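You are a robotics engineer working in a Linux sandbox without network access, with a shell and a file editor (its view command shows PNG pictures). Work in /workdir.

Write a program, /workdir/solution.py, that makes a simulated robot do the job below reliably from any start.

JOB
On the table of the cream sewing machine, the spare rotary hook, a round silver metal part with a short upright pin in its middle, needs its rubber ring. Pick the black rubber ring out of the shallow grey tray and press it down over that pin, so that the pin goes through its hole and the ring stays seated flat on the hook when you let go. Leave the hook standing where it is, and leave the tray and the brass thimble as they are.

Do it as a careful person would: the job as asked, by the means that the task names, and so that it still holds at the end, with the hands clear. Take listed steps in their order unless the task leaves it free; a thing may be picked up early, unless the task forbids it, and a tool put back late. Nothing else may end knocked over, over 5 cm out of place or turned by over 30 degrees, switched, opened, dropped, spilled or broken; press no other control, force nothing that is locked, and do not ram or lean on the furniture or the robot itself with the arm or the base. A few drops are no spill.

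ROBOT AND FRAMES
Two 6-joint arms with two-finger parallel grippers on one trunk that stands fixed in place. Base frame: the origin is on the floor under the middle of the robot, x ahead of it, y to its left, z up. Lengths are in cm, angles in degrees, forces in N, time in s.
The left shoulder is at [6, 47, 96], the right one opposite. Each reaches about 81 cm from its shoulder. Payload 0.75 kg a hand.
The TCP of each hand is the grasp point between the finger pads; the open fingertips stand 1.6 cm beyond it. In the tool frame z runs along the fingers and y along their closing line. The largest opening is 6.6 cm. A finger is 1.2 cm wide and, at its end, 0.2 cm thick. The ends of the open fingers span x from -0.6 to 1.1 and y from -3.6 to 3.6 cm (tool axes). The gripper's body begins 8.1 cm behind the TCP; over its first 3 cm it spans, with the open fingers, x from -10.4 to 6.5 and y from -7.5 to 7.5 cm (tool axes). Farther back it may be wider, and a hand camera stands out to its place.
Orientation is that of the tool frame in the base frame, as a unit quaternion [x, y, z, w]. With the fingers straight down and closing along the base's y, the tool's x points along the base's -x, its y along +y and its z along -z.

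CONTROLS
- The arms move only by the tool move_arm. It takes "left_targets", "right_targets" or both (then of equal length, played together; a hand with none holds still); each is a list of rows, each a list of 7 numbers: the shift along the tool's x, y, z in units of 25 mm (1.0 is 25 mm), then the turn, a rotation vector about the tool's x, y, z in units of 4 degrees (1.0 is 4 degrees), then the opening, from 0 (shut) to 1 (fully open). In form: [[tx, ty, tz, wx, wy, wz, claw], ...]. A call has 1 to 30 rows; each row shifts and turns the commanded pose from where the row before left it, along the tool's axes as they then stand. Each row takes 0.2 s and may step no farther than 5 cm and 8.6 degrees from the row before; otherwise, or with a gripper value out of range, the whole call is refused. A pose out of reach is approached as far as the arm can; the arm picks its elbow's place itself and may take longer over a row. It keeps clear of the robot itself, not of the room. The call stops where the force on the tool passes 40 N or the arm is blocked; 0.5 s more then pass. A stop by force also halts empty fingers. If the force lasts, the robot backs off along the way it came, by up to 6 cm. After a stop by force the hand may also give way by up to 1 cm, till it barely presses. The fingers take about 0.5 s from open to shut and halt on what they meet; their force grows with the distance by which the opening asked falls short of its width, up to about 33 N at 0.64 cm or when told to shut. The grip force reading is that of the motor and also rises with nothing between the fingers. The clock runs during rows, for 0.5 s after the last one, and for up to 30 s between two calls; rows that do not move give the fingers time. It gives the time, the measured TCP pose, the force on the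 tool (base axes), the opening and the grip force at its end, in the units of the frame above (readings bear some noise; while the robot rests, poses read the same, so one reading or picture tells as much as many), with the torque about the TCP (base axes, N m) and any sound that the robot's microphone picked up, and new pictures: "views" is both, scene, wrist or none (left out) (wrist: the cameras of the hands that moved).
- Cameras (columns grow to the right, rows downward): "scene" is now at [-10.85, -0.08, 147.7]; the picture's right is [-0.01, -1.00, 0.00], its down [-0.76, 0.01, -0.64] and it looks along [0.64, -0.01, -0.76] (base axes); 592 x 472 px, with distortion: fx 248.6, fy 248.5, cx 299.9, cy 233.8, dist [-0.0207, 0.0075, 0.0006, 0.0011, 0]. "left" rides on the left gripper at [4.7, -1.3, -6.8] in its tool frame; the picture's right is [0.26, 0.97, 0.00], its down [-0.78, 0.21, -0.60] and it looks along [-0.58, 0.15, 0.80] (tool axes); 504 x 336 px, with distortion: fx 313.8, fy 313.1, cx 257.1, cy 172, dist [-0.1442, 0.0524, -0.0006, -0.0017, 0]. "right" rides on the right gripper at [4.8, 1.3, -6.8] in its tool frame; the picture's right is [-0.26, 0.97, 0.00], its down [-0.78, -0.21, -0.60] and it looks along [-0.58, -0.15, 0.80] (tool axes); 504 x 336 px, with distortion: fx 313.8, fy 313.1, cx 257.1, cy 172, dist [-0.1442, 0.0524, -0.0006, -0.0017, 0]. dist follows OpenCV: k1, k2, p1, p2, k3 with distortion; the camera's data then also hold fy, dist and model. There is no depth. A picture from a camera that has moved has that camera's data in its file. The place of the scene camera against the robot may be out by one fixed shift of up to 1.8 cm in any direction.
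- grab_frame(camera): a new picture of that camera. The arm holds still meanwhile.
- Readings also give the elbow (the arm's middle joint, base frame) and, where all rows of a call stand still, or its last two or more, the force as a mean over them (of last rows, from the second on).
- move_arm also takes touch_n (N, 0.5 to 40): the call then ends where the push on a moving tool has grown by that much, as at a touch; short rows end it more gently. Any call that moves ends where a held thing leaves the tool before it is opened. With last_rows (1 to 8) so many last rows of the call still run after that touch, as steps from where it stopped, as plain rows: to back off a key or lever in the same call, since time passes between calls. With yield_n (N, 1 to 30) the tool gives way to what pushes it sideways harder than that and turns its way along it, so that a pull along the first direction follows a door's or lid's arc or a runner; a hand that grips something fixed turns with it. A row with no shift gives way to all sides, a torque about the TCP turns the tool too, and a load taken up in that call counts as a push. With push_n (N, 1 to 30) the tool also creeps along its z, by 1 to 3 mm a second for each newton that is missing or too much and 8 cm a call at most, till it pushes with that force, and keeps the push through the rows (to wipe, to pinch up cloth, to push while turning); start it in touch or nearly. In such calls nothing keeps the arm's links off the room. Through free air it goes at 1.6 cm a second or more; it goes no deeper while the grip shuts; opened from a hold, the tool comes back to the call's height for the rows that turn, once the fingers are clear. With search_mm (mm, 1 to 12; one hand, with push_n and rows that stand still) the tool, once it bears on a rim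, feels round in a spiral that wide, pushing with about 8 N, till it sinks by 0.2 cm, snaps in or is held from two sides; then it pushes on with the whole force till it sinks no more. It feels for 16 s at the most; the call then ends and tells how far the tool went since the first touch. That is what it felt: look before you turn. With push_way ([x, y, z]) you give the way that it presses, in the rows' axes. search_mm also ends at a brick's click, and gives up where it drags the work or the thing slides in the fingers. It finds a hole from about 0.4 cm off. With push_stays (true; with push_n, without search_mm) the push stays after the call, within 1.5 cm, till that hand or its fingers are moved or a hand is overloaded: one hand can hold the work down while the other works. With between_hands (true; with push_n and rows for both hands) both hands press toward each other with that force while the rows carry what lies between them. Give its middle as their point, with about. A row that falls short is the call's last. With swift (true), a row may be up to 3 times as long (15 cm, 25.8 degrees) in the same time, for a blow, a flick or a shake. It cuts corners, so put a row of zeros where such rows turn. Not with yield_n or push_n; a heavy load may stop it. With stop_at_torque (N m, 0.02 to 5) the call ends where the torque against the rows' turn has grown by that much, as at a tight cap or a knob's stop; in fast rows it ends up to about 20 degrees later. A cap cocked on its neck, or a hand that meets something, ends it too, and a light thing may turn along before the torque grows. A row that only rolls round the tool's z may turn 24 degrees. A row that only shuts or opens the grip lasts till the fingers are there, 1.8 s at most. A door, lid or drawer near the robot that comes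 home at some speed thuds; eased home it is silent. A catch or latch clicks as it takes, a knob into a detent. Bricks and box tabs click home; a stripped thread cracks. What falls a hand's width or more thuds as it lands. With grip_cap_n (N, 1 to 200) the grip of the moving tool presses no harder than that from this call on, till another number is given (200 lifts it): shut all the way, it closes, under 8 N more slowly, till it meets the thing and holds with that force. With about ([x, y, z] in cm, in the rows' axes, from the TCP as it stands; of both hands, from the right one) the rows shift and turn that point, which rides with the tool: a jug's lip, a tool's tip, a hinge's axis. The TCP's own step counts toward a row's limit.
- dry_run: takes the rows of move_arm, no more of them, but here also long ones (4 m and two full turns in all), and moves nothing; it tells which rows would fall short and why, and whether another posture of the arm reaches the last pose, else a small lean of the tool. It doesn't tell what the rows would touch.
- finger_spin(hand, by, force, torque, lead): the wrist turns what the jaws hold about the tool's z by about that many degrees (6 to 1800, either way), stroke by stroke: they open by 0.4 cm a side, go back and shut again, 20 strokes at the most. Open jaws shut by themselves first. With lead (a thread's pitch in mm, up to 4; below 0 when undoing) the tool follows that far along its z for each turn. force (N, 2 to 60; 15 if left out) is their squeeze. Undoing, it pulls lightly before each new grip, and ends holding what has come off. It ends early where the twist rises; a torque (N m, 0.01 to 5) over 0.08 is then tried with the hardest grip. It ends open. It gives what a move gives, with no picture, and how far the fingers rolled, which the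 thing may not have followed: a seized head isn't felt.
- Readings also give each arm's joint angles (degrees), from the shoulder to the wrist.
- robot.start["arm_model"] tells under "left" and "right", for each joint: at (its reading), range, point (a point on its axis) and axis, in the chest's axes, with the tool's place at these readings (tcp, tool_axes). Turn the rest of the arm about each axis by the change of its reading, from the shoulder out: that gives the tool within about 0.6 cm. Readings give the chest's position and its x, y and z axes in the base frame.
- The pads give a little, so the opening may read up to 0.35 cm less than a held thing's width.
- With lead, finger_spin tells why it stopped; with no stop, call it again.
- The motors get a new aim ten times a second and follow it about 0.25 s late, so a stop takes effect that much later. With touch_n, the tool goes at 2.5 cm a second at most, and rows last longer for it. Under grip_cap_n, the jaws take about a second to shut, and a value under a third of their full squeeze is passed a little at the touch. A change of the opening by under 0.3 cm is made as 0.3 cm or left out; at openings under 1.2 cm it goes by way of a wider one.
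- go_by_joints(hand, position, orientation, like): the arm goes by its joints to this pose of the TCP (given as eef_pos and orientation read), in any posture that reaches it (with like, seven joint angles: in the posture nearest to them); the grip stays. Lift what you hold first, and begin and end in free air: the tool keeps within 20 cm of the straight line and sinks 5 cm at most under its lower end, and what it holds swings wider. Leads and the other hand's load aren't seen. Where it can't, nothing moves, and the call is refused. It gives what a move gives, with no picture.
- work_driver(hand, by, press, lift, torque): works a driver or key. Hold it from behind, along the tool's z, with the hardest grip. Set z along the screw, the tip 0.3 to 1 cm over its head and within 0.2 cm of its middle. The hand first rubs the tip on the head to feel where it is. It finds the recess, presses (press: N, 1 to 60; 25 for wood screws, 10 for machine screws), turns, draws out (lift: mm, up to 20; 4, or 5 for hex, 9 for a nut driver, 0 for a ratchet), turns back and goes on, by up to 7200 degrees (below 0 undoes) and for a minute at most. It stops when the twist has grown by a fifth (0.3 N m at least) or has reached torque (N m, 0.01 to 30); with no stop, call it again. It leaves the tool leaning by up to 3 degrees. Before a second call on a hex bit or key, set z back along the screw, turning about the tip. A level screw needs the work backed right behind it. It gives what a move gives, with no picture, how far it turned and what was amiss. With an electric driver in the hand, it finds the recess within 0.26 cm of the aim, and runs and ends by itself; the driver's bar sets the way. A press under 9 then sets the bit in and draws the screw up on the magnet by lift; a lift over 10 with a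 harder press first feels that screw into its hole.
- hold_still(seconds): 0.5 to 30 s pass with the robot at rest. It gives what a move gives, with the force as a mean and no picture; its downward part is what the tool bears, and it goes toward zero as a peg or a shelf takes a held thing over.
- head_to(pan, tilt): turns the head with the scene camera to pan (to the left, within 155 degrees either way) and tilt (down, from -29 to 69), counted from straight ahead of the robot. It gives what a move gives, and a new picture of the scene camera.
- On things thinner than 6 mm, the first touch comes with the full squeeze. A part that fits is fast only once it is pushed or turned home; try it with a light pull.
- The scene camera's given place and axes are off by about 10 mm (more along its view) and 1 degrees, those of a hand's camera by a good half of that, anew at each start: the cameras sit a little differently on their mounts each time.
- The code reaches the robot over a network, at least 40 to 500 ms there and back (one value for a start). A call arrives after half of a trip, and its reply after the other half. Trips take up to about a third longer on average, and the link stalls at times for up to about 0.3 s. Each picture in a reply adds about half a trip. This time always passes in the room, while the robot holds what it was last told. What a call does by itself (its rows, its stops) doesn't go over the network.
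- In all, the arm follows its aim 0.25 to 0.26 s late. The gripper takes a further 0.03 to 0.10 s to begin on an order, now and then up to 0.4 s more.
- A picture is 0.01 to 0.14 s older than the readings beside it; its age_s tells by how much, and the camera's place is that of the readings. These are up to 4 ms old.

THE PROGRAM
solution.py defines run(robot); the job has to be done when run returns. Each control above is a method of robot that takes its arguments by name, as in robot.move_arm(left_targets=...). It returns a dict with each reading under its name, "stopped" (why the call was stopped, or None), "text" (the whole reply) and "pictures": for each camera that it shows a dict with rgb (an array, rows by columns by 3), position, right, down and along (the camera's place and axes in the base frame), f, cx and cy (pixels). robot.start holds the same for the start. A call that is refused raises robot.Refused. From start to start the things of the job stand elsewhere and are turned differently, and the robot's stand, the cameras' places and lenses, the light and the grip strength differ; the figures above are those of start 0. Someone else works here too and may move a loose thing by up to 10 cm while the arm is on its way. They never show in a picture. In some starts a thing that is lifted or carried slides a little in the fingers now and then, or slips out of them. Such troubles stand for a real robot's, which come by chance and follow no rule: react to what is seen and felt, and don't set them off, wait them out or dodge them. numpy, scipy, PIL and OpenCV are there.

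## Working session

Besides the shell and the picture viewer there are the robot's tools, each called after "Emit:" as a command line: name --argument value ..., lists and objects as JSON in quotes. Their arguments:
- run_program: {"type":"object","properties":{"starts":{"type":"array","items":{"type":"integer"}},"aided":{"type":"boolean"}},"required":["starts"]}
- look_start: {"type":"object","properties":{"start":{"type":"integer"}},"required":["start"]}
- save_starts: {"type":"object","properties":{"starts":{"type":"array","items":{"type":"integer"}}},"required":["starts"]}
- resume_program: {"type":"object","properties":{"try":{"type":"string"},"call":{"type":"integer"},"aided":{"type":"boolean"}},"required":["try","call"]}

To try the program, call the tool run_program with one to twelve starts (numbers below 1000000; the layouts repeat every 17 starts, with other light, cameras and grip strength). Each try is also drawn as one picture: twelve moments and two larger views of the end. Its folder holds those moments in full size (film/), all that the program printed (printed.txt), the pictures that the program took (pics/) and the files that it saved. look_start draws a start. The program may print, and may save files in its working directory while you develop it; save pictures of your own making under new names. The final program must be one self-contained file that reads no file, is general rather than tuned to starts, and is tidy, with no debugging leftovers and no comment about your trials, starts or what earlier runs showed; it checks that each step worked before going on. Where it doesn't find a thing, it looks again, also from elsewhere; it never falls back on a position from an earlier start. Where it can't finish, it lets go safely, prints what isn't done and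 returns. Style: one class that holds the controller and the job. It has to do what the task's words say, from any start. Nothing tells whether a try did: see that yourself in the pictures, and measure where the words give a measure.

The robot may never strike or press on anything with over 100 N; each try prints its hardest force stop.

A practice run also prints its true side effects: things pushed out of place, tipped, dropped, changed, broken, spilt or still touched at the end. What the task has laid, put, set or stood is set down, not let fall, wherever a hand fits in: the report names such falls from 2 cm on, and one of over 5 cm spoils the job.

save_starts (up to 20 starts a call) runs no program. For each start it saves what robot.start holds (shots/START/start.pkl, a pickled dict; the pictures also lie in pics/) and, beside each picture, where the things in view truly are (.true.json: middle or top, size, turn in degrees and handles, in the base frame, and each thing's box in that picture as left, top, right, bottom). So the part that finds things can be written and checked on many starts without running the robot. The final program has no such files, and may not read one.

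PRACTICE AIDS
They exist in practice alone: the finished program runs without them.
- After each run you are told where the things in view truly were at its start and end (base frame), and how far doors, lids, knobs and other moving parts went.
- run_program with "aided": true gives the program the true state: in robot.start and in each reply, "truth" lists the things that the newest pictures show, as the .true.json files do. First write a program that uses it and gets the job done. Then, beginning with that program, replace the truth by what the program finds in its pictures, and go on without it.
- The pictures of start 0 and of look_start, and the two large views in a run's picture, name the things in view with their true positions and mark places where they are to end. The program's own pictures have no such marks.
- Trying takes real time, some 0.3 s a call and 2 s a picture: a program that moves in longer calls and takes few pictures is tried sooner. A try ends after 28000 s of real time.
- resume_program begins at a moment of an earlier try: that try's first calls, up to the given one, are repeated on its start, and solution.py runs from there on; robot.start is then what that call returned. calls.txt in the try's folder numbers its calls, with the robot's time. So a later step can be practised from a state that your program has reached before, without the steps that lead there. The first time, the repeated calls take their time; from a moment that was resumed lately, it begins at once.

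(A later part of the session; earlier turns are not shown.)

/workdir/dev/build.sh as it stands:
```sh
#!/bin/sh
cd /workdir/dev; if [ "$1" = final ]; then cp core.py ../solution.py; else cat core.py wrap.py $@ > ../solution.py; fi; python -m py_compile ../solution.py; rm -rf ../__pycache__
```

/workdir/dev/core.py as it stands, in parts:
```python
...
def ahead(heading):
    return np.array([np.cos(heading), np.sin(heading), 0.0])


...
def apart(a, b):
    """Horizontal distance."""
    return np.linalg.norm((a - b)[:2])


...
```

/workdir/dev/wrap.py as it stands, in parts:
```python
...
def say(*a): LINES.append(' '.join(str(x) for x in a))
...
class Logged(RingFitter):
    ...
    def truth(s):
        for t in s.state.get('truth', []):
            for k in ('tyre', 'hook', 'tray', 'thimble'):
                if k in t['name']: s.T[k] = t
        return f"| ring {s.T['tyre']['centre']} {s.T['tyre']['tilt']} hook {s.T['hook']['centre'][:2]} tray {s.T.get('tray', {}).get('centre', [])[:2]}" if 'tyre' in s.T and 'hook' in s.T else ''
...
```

View /workdir/dev/m_025_start302.png

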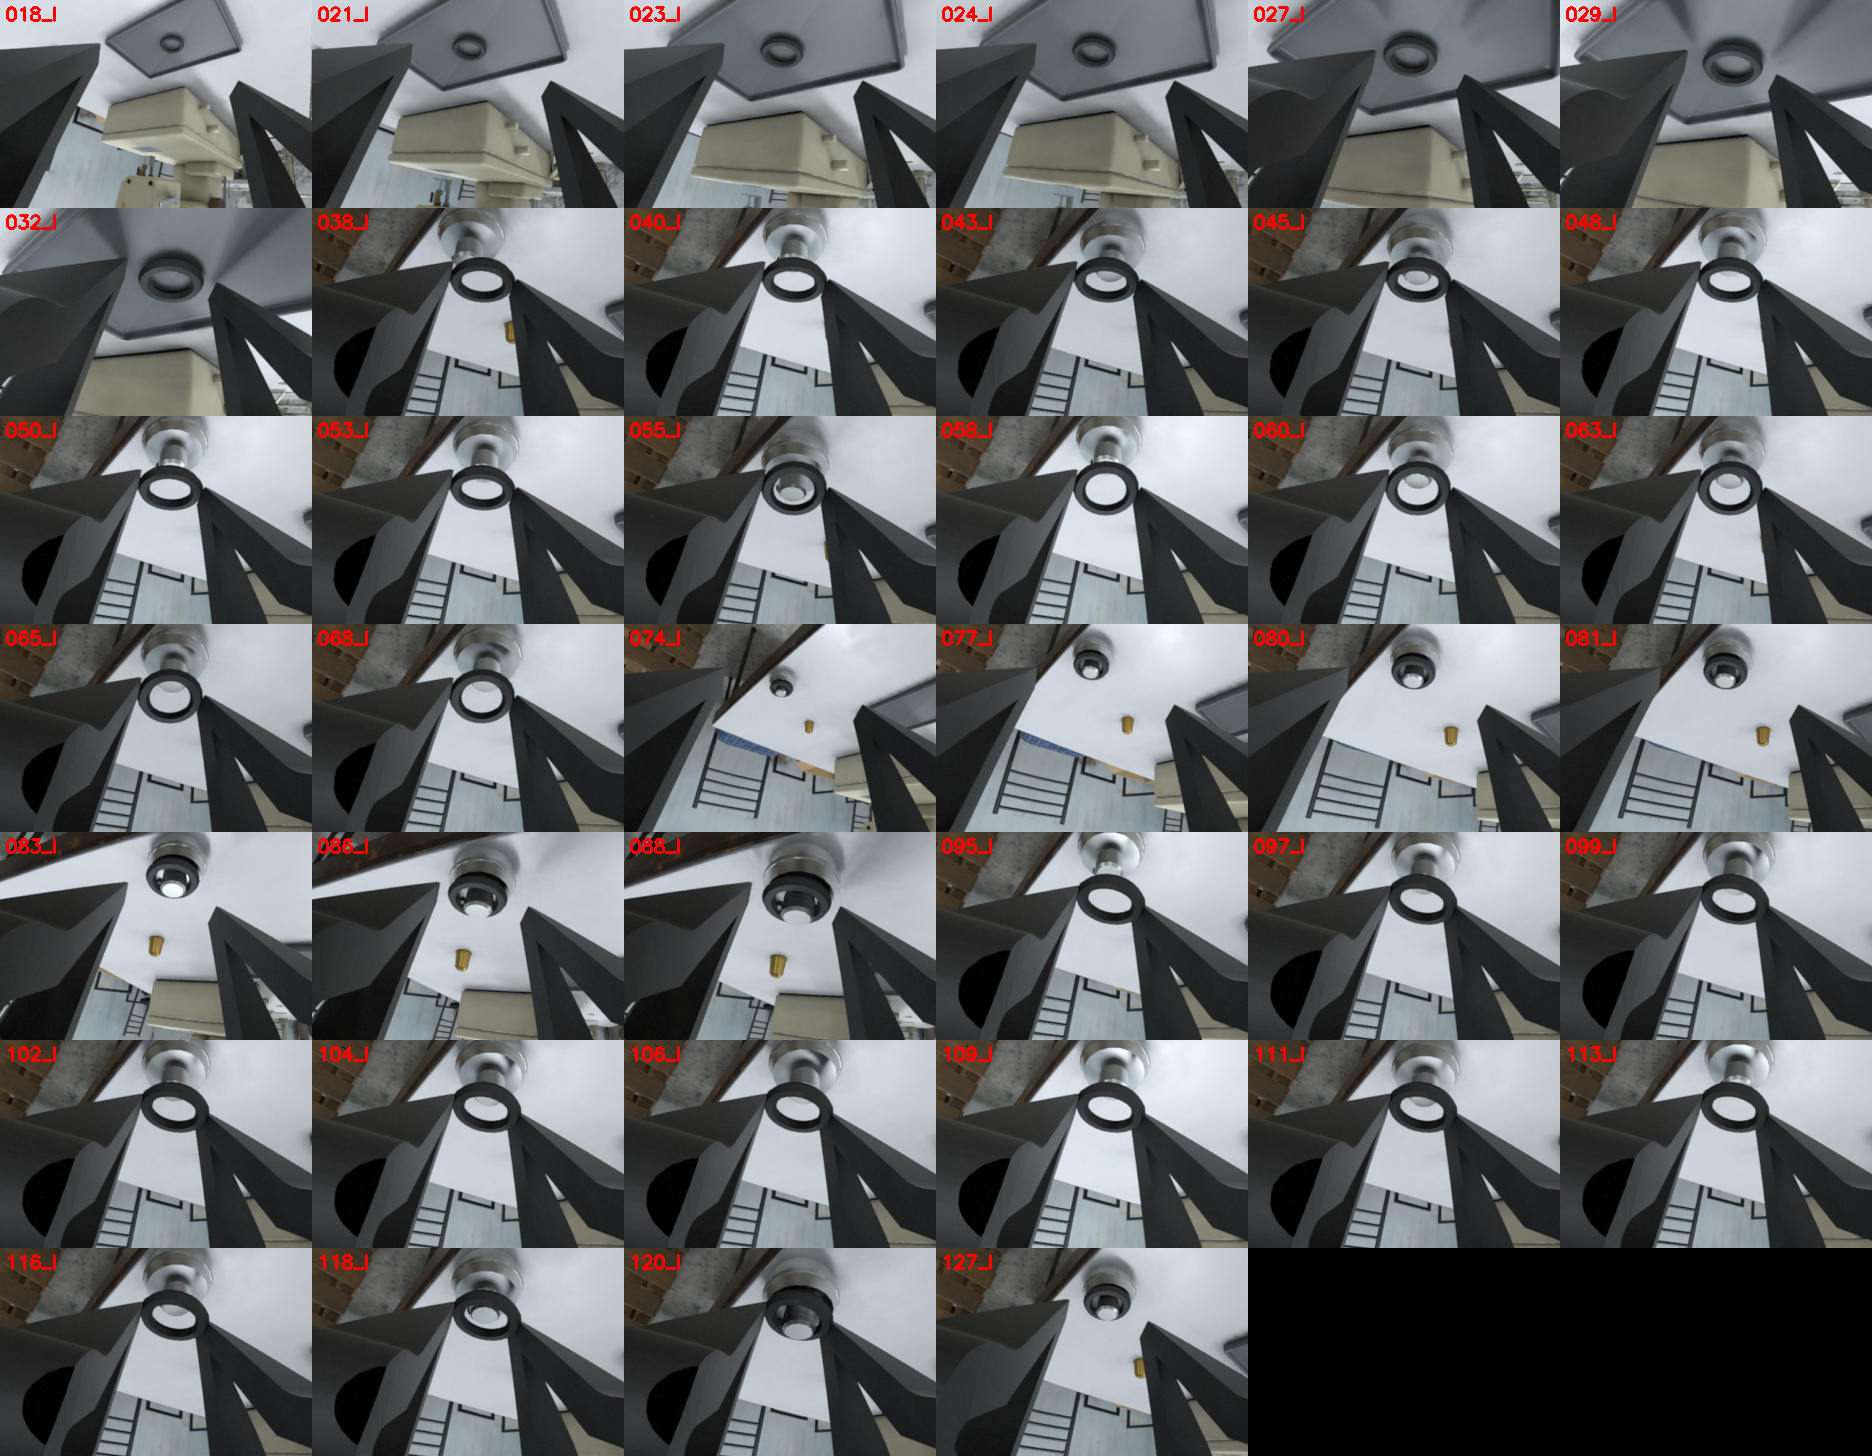

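View /workdir/dev/m_025_start303.png

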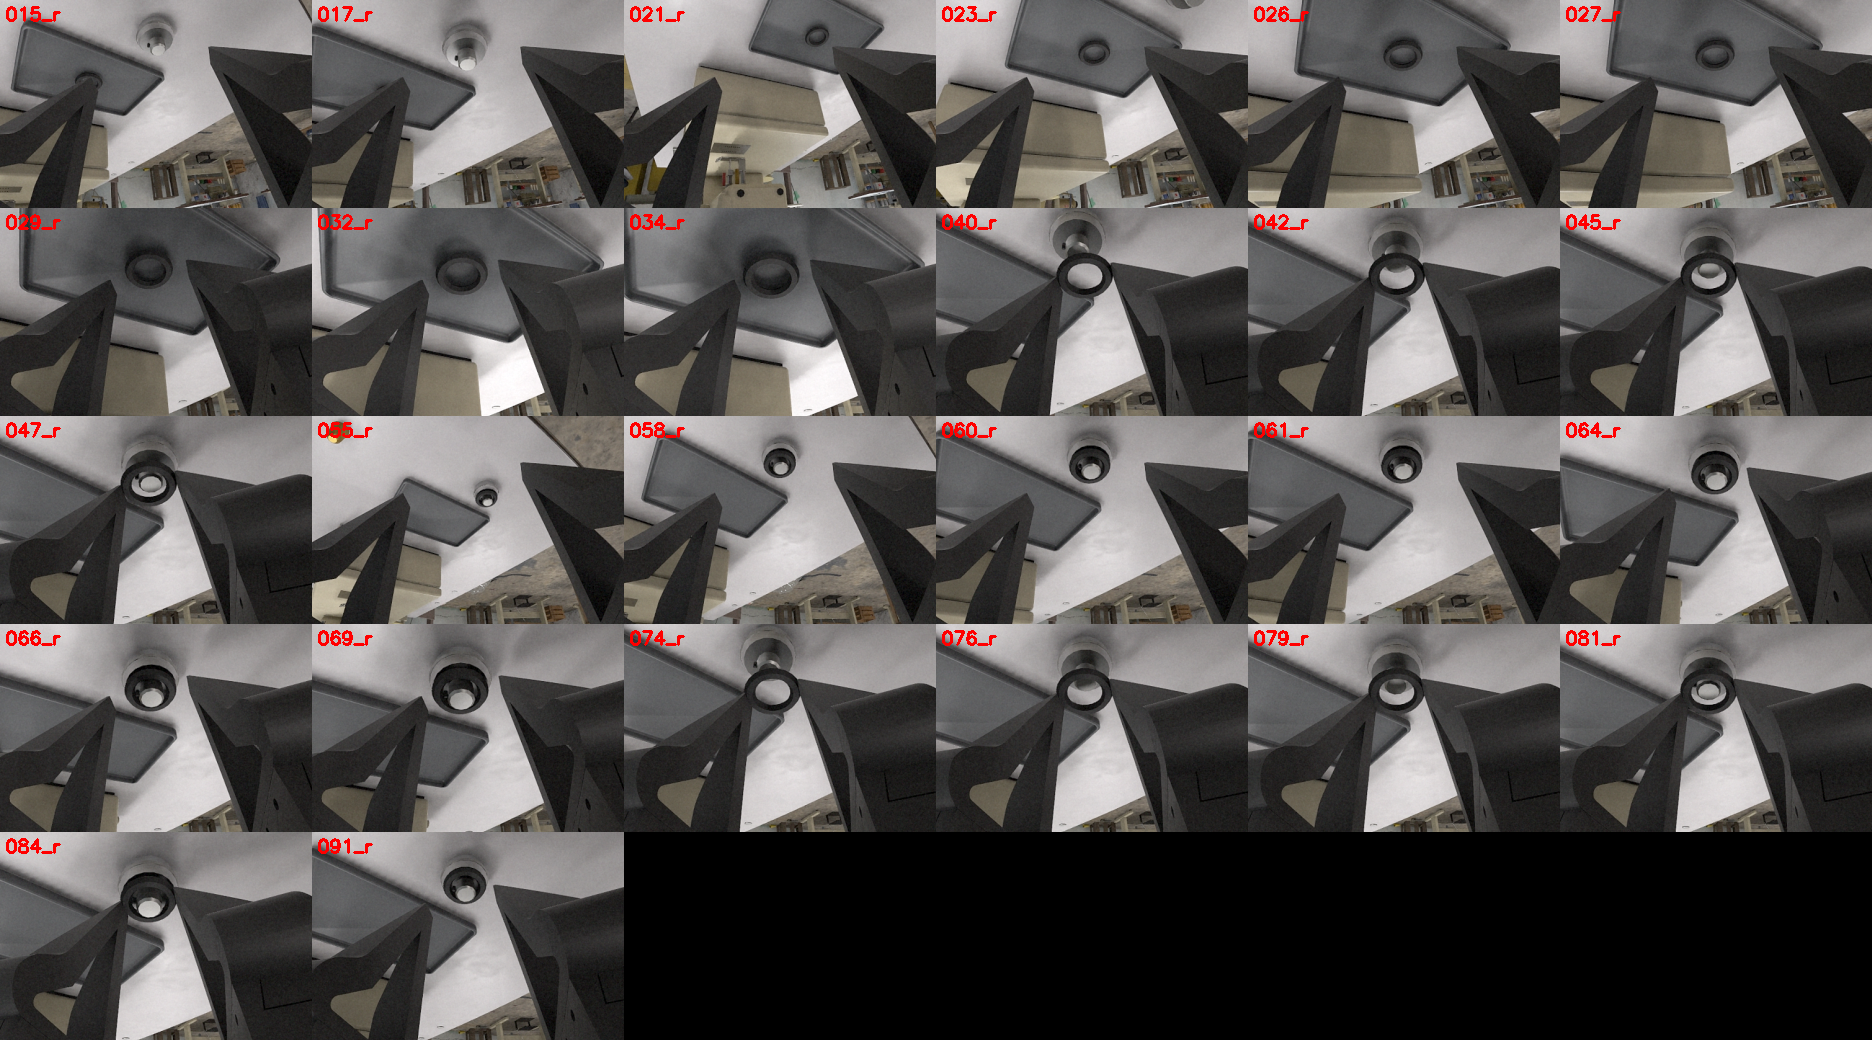

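View /workdir/dev/m_025_start306.png

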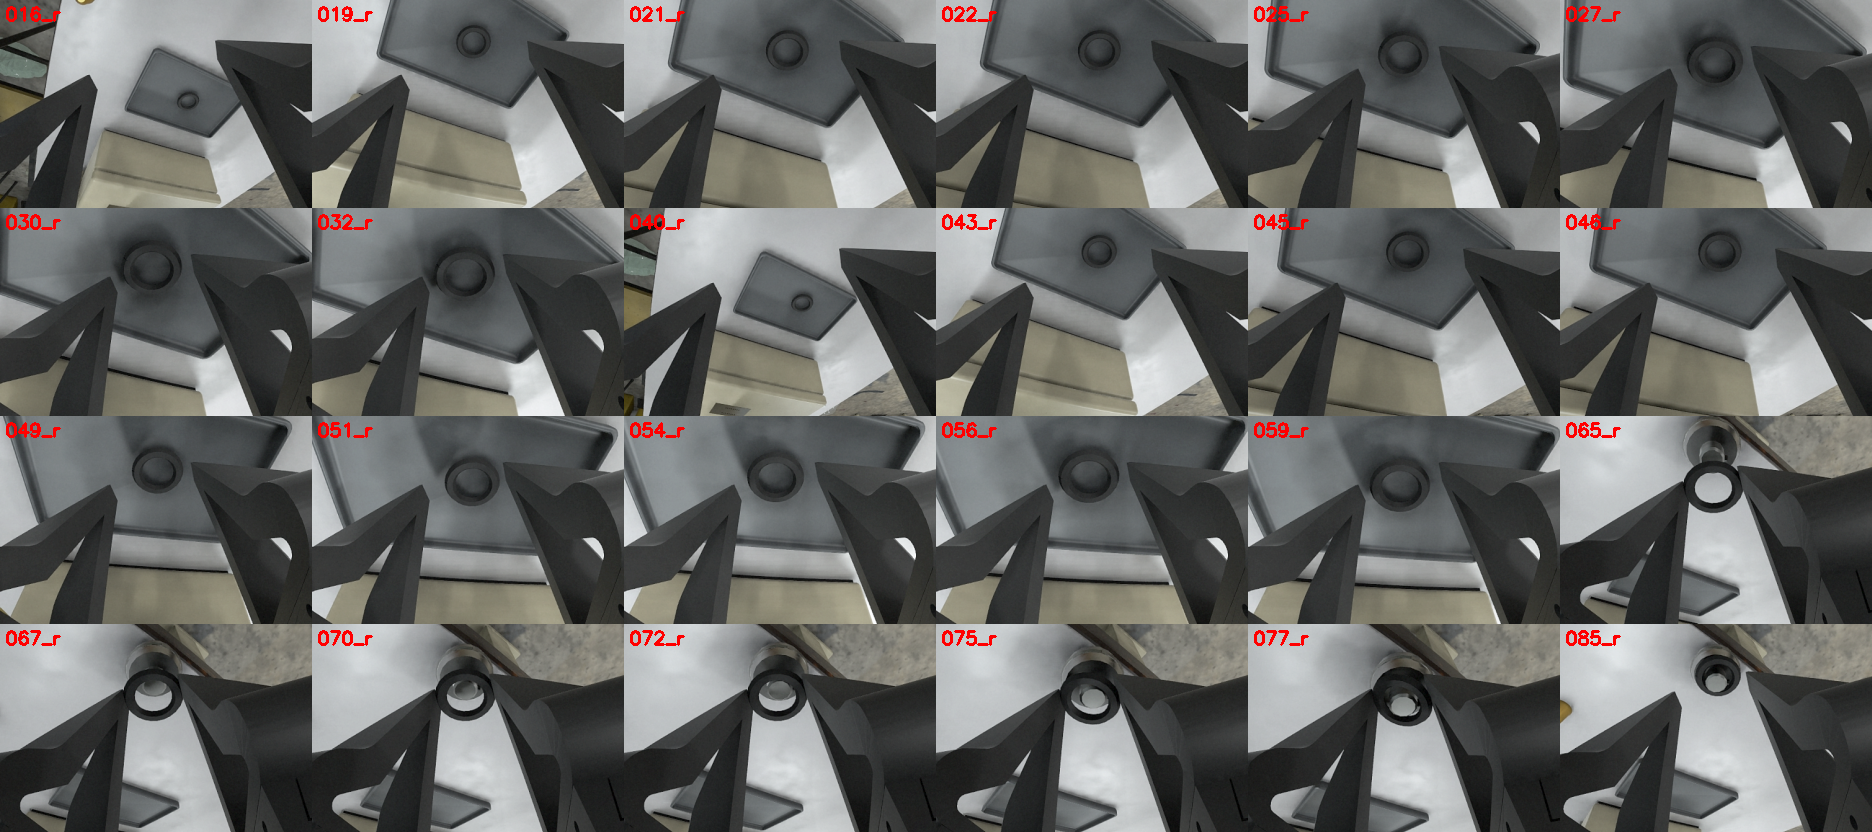

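View /workdir/dev/m_025_start216.png

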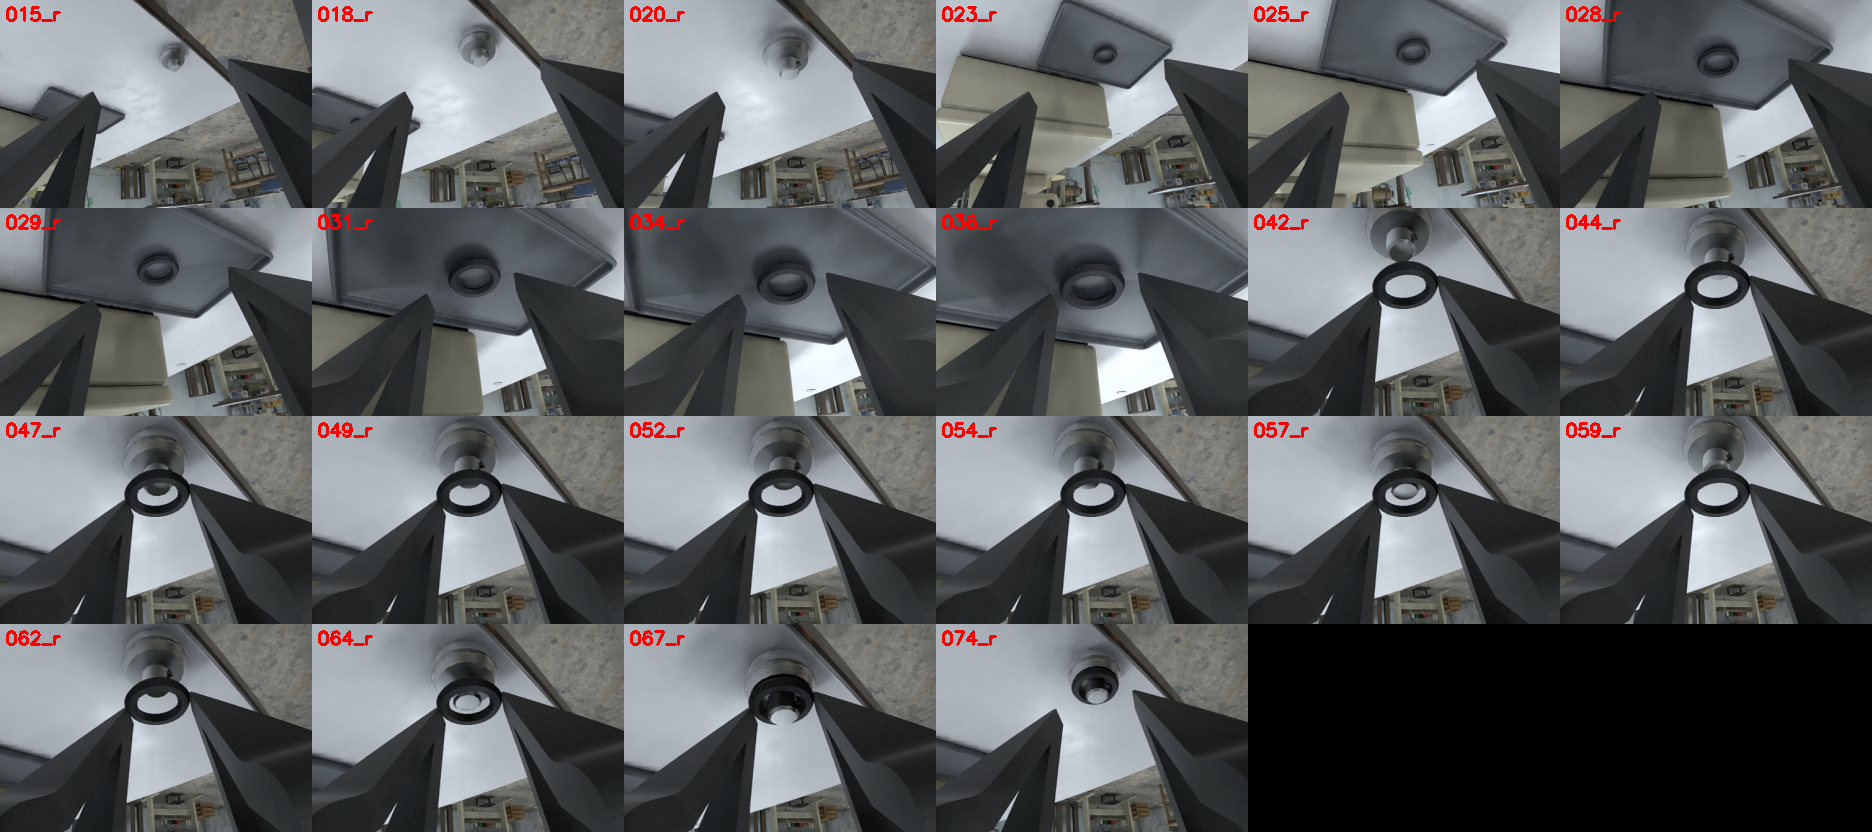

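```bash
cd /workdir && sed -n 24,34p runs/025_start306/calls.txt; echo; sed -n 36,46p runs/025_start303/calls.txt; echo; sed -n 53,62p runs/025_start302/calls.txt; cd dev && ./build.sh; cat tr.sh tr2.sh
```

```text
24 44.2 s grab_frame
25 46.7 s move_arm
26 46.8 s grab_frame
27 50.9 s move_arm
28 52.5 s move_arm
29 54.6 s move_arm
30 56.4 s move_arm
31 59.5 s move_arm
32 59.6 s grab_frame
33 63.2 s move_arm
34 63.4 s grab_frame

36 68.0 s move_arm
37 68.1 s grab_frame
38 70.5 s move_arm
39 72.2 s move_arm
40 74.2 s move_arm
41 75.6 s move_arm
42 78.7 s move_arm
43 78.9 s grab_frame
44 82.1 s move_arm
45 82.2 s grab_frame
46 84.8 s move_arm

53 97.5 s grab_frame
54 101.2 s move_arm
55 102.9 s move_arm
56 105.2 s move_arm
57 108.3 s move_arm
58 108.6 s grab_frame
59 113.7 s move_arm
60 114.0 s grab_frame
61 116.8 s move_arm
62 117.1 s grab_frame
#!/bin/sh
# tr.sh run from_pattern nlines
grep -m1 -A${3:-30} "$2" /workdir/runs/$1/trace.txt | sed 's/lag \[[^]]*\]//; s/ tray \[.*//; s/thread\.//; s/<genexpr>\.//; s/\.bring//; s/  */ /g; s/(other \([0-9.]*\))/\/\1/' | awk '/^ /{printf " ;%s",$0; next}{printf "\n%s",$0}' | sed 's/; hook \([0-9.]* \/[0-9.]*\) [^;]*/; hook \1/; s/; ring \([0-9.]* \/[0-9.]*\) \[[^]]*\]/; ring \1/'; echo
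#!/bin/sh
grep -m1 -A${3:-30} "$2" /workdir/runs/$1/trace.txt | sed 's/lag \[[^]]*\]//; s/ hook \[[^]]*\] tray \[.*//; s/\.look_down_at//; s/\.bring//; s/go_to_//; s/  */ /g; s/(other \([0-9.]*\))/\/\1/' | awk '/^ /{printf " ;%s",$0; next}{printf "\n%s",$0}'; echo
```

Emit:
run_program --starts '[302,303,306]' --aided true

```text
start 302: the program ran to its end; ended at 97 s after 49 calls; force stops 0; side effects: none; picture: runs/026_start302/film.png
truly, at the start (base frame, cm): new winder tyre middle [54.0, 2.2, 73.7], turned -90.0 degrees; new rotary hook middle [36.0, -7.4, 74.4], turned -24.0 degrees; new thimble middle [47.0, -13.8, 74.0], turned -90.0 degrees; label tray middle [54.0, 2.2, 73.5], turned 0.0 degrees; coverstitch machine foot lifter middle [69.9, -6.3, 92.2], turned to 70.0 degrees (shut 0.0, open 70.0); coverstitch machine needle bar middle [72.0, -15.0, 88.6], slid to 0.0 (shut 0.0, open 2.4); coverstitch machine presser foot middle [72.0, -13.5, 86.3], slid to 1.2 (shut 0.0, open 1.2)
truly, at the end (base frame, cm): new winder tyre middle [35.9, -7.2, 74.9], turned -108.0 degrees; new rotary hook middle [36.0, -7.4, 74.4], turned -24.0 degrees; new thimble middle [47.0, -13.8, 74.0], turned -90.0 degrees
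truly, parts that move: coverstitch machine foot lifter turns from 0 (shut) to 70 (open) degrees: 70 at the start, 70 to 70 on the way, 70 at the end; coverstitch machine needle bar slides from 0 (shut) to 24 (open) mm: 0 at the start, 0 to 0 on the way, 0 at the end; coverstitch machine presser foot slides from 0 (shut) to 12 (open) mm: 12 at the start, 12 to 12 on the way, 12 at the end; coverstitch machine looper cover turns from 0 (shut) to 85 (open) degrees: 0 at the start, 0 to 0 on the way, 0 at the end; coverstitch machine first tension knob turns from 0 (shut) to 180 (open) degrees: 90 at the start, 90 to 90 on the way, 90 at the end; coverstitch machine feed dog slides from -6 (shut) to 6 (open) mm: 0 at the start, 0 to 0 on the way, 0 at the end
Done: the ring is seated on the hook.
left mount 0.99 26 Fmax 35 [None]

start 303: the program ran to its end; ended at 85 s after 47 calls; force stops 0; side effects: none; picture: runs/026_start303/film.png
truly, at the start (base frame, cm): new winder tyre middle [49.0, -3.5, 73.7], turned -90.0 degrees; new rotary hook middle [39.9, -0.7, 74.4], turned 24.0 degrees; new thimble middle [42.0, -19.5, 74.0], turned -90.0 degrees; coverstitch machine foot lifter middle [64.9, -1.3, 92.2], turned to 70.0 degrees (shut 0.0, open 70.0); label tray middle [49.0, -3.5, 73.5], turned 0.0 degrees; coverstitch machine presser foot middle [67.0, -8.5, 86.3], slid to 1.2 (shut 0.0, open 1.2); coverstitch machine first tension knob middle [76.0, -14.1, 100.5], turned to 90.0 degrees (shut 0.0, open 180.0)
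truly, at the end (base frame, cm): new winder tyre middle [40.0, -0.5, 74.9], turned -81.0 degrees; new rotary hook middle [39.9, -0.6, 74.4], turned 23.0 degrees; new thimble middle [42.0, -19.5, 74.0], turned -90.0 degrees; label tray middle [49.0, -3.5, 73.5], turned 0.0 degrees
truly, parts that move: coverstitch machine foot lifter turns from 0 (shut) to 70 (open) degrees: 70 at the start, 70 to 70 on the way, 70 at the end; coverstitch machine presser foot slides from 0 (shut) to 12 (open) mm: 12 at the start, 12 to 12 on the way, 12 at the end; coverstitch machine first tension knob turns from 0 (shut) to 180 (open) degrees: 90 at the start, 90 to 90 on the way, 90 at the end; coverstitch machine feed dog slides from -6 (shut) to 6 (open) mm: 0 at the start, 0 to 0 on the way, 0 at the end; coverstitch machine looper cover turns from 0 (shut) to 85 (open) degrees: 0 at the start, 0 to 0 on the way, 0 at the end; coverstitch machine needle bar slides from 0 (shut) to 24 (open) mm: 0 at the start, 0 to 0 on the way, 0 at the end
Done: the ring is seated on the hook.
right mount 0.86 14 Fmax 26 [None]

start 306: the program ran to its end; ended at 82 s after 44 calls; force stops 0; side effects: none; picture: runs/026_start306/film.png
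truly, at the start (base frame, cm): new winder tyre middle [49.0, -7.7, 73.7], turned -90.0 degrees; new rotary hook middle [30.6, -14.9, 74.4], turned -157.0 degrees; new thimble middle [42.0, -23.7, 74.0], turned -90.0 degrees; coverstitch machine needle bar middle [67.0, -10.0, 88.6], slid to 0.0 (shut 0.0, open 2.4); coverstitch machine presser foot middle [67.0, -8.5, 86.3], slid to 1.2 (shut 0.0, open 1.2); label tray middle [49.0, -7.7, 73.5], turned 0.0 degrees; coverstitch machine foot lifter middle [64.9, -1.3, 92.2], turned to 70.0 degrees (shut 0.0, open 70.0); coverstitch machine first tension knob middle [76.0, -14.1, 100.5], turned to 90.0 degrees (shut 0.0, open 180.0); coverstitch machine second tension knob middle [81.0, -14.1, 100.2], turned to 90.0 degrees (shut 0.0, open 180.0)
truly, at the end (base frame, cm): new winder tyre middle [30.6, -15.1, 74.9], turned -82.0 degrees; new rotary hook middle [30.6, -15.0, 74.4], turned -156.0 degrees; new thimble middle [42.0, -23.7, 74.0], turned -90.0 degrees; label tray middle [49.0, -7.7, 73.5], turned 0.0 degrees
truly, parts that move: coverstitch machine needle bar slides from 0 (shut) to 24 (open) mm: 0 at the start, 0 to 0 on the way, 0 at the end; coverstitch machine presser foot slides from 0 (shut) to 12 (open) mm: 12 at the start, 12 to 12 on the way, 12 at the end; coverstitch machine foot lifter turns from 0 (shut) to 70 (open) degrees: 70 at the start, 70 to 70 on the way, 70 at the end; coverstitch machine first tension knob turns from 0 (shut) to 180 (open) degrees: 90 at the start, 90 to 90 on the way, 90 at the end; coverstitch machine second tension knob turns from 0 (shut) to 180 (open) degrees: 90 at the start, 90 to 90 on the way, 90 at the end; coverstitch machine feed dog slides from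 -6 (shut) to 6 (open) mm: 0 at the start, 0 to 0 on the way, 0 at the end; coverstitch machine looper cover turns from 0 (shut) to 85 (open) degrees: 0 at the start, 0 to 0 on the way, 0 at the end
Done: the ring is seated on the hook.
right mount 0.97 7 Fmax 23 [None]
```

```bash
cd /workdir && cat > solution.py <<'E'
def run(robot):
    s = robot.start
    h = "left" if s["left_eef_pos"][2] < s["right_eef_pos"][2] else "right"
    print(s["stopped"], s.get("sound"), *[(k, s[h + "_" + k]) for k in ("eef_pos", "gripper_width", "gripper_force", "contact_force")])
    s = robot.grab_frame(camera=h)
    print([(t["centre"], t.get("tilt")) for t in s["truth"] if "tyre" in t["name"] or "hook" in t["name"]])
E
```

```text
(no output)
```

Emit:
resume_program --try "025_start303" --call 38 --aided true

```text
start 303: the program ran to its end; ended at 71 s after 1 calls; force stops 0; side effects: rotary hook is still touched; winder tyre is still touched; picture: runs/027_start303/film.png
truly, at the start (base frame, cm): new winder tyre middle [49.0, -3.5, 73.7], turned -90.0 degrees; new rotary hook middle [39.9, -0.7, 74.4], turned 24.0 degrees; new thimble middle [42.0, -19.5, 74.0], turned -90.0 degrees; coverstitch machine foot lifter middle [64.9, -1.3, 92.2], turned to 70.0 degrees (shut 0.0, open 70.0); label tray middle [49.0, -3.5, 73.5], turned 0.0 degrees; coverstitch machine presser foot middle [67.0, -8.5, 86.3], slid to 1.2 (shut 0.0, open 1.2); coverstitch machine first tension knob middle [76.0, -14.1, 100.5], turned to 90.0 degrees (shut 0.0, open 180.0)
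truly, at the end (base frame, cm): new winder tyre middle [40.1, -0.6, 74.9], turned -74.0 degrees; new rotary hook middle [40.0, -0.6, 74.4], turned 25.0 degrees; label tray middle [49.0, -3.5, 73.5], turned 0.0 degrees; new thimble middle [42.0, -19.5, 74.0], turned -90.0 degrees; coverstitch machine foot lifter middle [64.9, -1.3, 92.2], turned to 70.0 degrees (shut 0.0, open 70.0); coverstitch machine presser foot middle [67.0, -8.5, 86.3], slid to 1.2 (shut 0.0, open 1.2); coverstitch machine looper cover middle [79.0, -17.2, 77.2], turned to 0.0 degrees (shut 0.0, open 85.0)
truly, parts that move: coverstitch machine foot lifter turns from 0 (shut) to 70 (open) degrees: 70 at the start, 70 to 70 on the way, 70 at the end; coverstitch machine presser foot slides from 0 (shut) to 12 (open) mm: 12 at the start, 12 to 12 on the way, 12 at the end; coverstitch machine first tension knob turns from 0 (shut) to 180 (open) degrees: 90 at the start, 90 to 90 on the way, 90 at the end; coverstitch machine looper cover turns from 0 (shut) to 85 (open) degrees: 0 at the start, 0 to 0 on the way, 0 at the end
stopped in row 5 (right hand): the held thing left the tool; the commanded pose is now the measured one None ('eef_pos', [40.0, -0.92, 76.68]) ('gripper_width', 1.3) ('gripper_force', 13.1) ('contact_force', [1.2, 2.6, 0.0])
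[([40.1, -0.6, 74.9], 0), ([40.0, -0.6, 74.4], 0)]
```

Emit:
resume_program --try "025_start306" --call 27 --aided true

```text
start 306: the program ran to its end; ended at 51 s after 1 calls; force stops 0; side effects: none; picture: runs/028_start306/film.png
truly, at the start (base frame, cm): new winder tyre middle [49.0, -7.7, 73.7], turned -90.0 degrees; new rotary hook middle [30.6, -14.9, 74.4], turned -157.0 degrees; new thimble middle [42.0, -23.7, 74.0], turned -90.0 degrees; coverstitch machine needle bar middle [67.0, -10.0, 88.6], slid to 0.0 (shut 0.0, open 2.4); coverstitch machine presser foot middle [67.0, -8.5, 86.3], slid to 1.2 (shut 0.0, open 1.2); label tray middle [49.0, -7.7, 73.5], turned 0.0 degrees; coverstitch machine foot lifter middle [64.9, -1.3, 92.2], turned to 70.0 degrees (shut 0.0, open 70.0); coverstitch machine first tension knob middle [76.0, -14.1, 100.5], turned to 90.0 degrees (shut 0.0, open 180.0); coverstitch machine second tension knob middle [81.0, -14.1, 100.2], turned to 90.0 degrees (shut 0.0, open 180.0)
truly, at the end (base frame, cm): new winder tyre middle [48.6, -7.2, 73.7], turned -88.0 degrees; new rotary hook middle [30.6, -14.9, 74.4], turned -157.0 degrees; label tray middle [48.8, -7.5, 73.5], turned 0.0 degrees; new thimble middle [42.0, -23.7, 74.0], turned -90.0 degrees; coverstitch machine presser foot middle [67.0, -8.5, 86.3], slid to 1.2 (shut 0.0, open 1.2); coverstitch machine needle bar middle [67.0, -10.0, 88.6], slid to 0.0 (shut 0.0, open 2.4); coverstitch machine foot lifter middle [64.9, -1.3, 92.2], turned to 70.0 degrees (shut 0.0, open 70.0); coverstitch machine looper cover middle [79.0, -17.2, 77.2], turned to 0.0 degrees (shut 0.0, open 85.0); coverstitch machine first tension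 knob middle [76.0, -14.1, 100.5], turned to 90.0 degrees (shut 0.0, open 180.0); coverstitch machine second tension knob middle [81.0, -14.1, 100.2], turned to 90.0 degrees (shut 0.0, open 180.0)
truly, parts that move: coverstitch machine needle bar slides from 0 (shut) to 24 (open) mm: 0 at the start, 0 to 0 on the way, 0 at the end; coverstitch machine presser foot slides from 0 (shut) to 12 (open) mm: 12 at the start, 12 to 12 on the way, 12 at the end; coverstitch machine foot lifter turns from 0 (shut) to 70 (open) degrees: 70 at the start, 70 to 70 on the way, 70 at the end; coverstitch machine first tension knob turns from 0 (shut) to 180 (open) degrees: 90 at the start, 90 to 90 on the way, 90 at the end; coverstitch machine second tension knob turns from 0 (shut) to 180 (open) degrees: 90 at the start, 90 to 90 on the way, 90 at the end; coverstitch machine looper cover turns from 0 (shut) to 85 (open) degrees: 0 at the start, 0 to 0 on the way, 0 at the end; coverstitch machine stitch dial turns from 0 (shut) to 140 (open) degrees: 70 at the start, 70 to 70 on the way, 70 at the end
None None ('eef_pos', [49.06, -7.22, 75.58]) ('gripper_width', 0.0) ('gripper_force', 13.4) ('contact_force', [21.3, 20.6, -6.9])
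[([48.6, -7.2, 73.7], 0), ([30.6, -14.9, 74.4], 0)]
```

Emit:
resume_program --try "025_start302" --call 54 --aided true

```text
start 302: the program ran to its end; ended at 102 s after 1 calls; force stops 0; side effects: rotary hook is still touched; winder tyre is still touched; picture: runs/029_start302/film.png
truly, at the start (base frame, cm): new winder tyre middle [54.0, 2.2, 73.7], turned -90.0 degrees; new rotary hook middle [36.0, -7.4, 74.4], turned -24.0 degrees; new thimble middle [47.0, -13.8, 74.0], turned -90.0 degrees; label tray middle [54.0, 2.2, 73.5], turned 0.0 degrees; coverstitch machine foot lifter middle [69.9, -6.3, 92.2], turned to 70.0 degrees (shut 0.0, open 70.0); coverstitch machine needle bar middle [72.0, -15.0, 88.6], slid to 0.0 (shut 0.0, open 2.4); coverstitch machine presser foot middle [72.0, -13.5, 86.3], slid to 1.2 (shut 0.0, open 1.2)
truly, at the end (base frame, cm): new winder tyre middle [36.3, -8.1, 74.9], turned -105.0 degrees; new rotary hook middle [36.2, -7.9, 74.4], turned -20.0 degrees; new thimble middle [47.0, -13.8, 74.0], turned -90.0 degrees; label tray middle [54.1, 2.2, 73.5], turned 0.0 degrees; coverstitch machine foot lifter middle [69.9, -6.3, 92.2], turned to 70.0 degrees (shut 0.0, open 70.0); coverstitch machine presser foot middle [72.0, -13.5, 86.3], slid to 1.2 (shut 0.0, open 1.2)
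truly, parts that move: coverstitch machine foot lifter turns from 0 (shut) to 70 (open) degrees: 70 at the start, 70 to 70 on the way, 70 at the end; coverstitch machine needle bar slides from 0 (shut) to 24 (open) mm: 0 at the start, 0 to 0 on the way, 0 at the end; coverstitch machine presser foot slides from 0 (shut) to 12 (open) mm: 12 at the start, 12 to 12 on the way, 12 at the end; coverstitch machine looper cover turns from 0 (shut) to 85 (open) degrees: 0 at the start, 0 to 0 on the way, 0 at the end; coverstitch machine first tension knob turns from 0 (shut) to 180 (open) degrees: 90 at the start, 90 to 90 on the way, 90 at the end
stopped in row 11 (left hand): the held thing left the tool; the commanded pose is now the measured one None ('eef_pos', [36.83, -5.59, 76.88]) ('gripper_width', 1.3) ('gripper_force', 12.3) ('contact_force', [-5.7, 9.6, 1.4])
[([36.2, -8.1, 74.9], 1), ([36.2, -7.9, 74.4], 1)]
```

```bash
cd /workdir/dev && ./build.sh final; ls ../runs | tail -4
```

```text
026_start306
027_start303
028_start306
029_start302
```

```bash
cd /workdir/dev && cat > inject_move.py <<'E'

# pretends that a part stood elsewhere until a given step
MOVES = [('hook', 'approach', 9), ('hook', 'approach', 3), ('ring', 'straddle', 7), ('ring', 'straddle', 2.5),
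         ('hook', 'thread', 4), ('ring', 'choose_hand', 10), ('hook', 'choose_hand', 10), ('hook', 'approach', 5.5)]
def run(robot):
    j = Logged(robot); j.truth()
    part, step, far = MOVES[PICK(robot)]
    original = getattr(j, step)
    def hooked():
        setattr(j, step, original); j.truth()
        p = j.seen[part][0]
        others = [np.array(j.T[k]['centre']) for k in ('thimble', 'tray' if part == 'hook' else 'hook')]
        options = [p + far * ahead(a) for a in np.radians(range(90, 271, 15))] if part == 'ring' else [p + far * ahead(a) for a in np.radians(range(-90, 91, 15))]
        q = max(options, key=lambda q: min(apart(q, o) for o in others))
        j.seen[part] = q, j.seen[part][1]; say('SHIFT', part, step, q - p); print('SHIFT', part, step, q - p)
        return original()
    setattr(j, step, hooked)
    try: j.run()
    finally:
        pickle.dump((LOG, j.moves), open('log.pkl', 'wb')); open('trace.txt', 'w').write('\n'.join(LINES) + '\n')
        print(j.hand, 'Fmax %.0f' % max(np.linalg.norm(m[7]) for m in j.moves), *j.brief)
KEYS = [(37.9, 15.5), (39.6, 11.3), (36.1, 0.2), (42.5, 2.7), (31.5, -2.9), (36.0, -7.4), (39.9, -0.7), (30.4, 4.1)]
def PICK(robot):
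    c = [t['centre'] for t in robot.start['truth'] if 'hook' in t['name']]
    return int(np.argmin([np.hypot(c[0][0] - x, c[0][1] - y) for x, y in KEYS])) if c else 0
E
./build.sh inject_move.py
```

```text
(no output)
```

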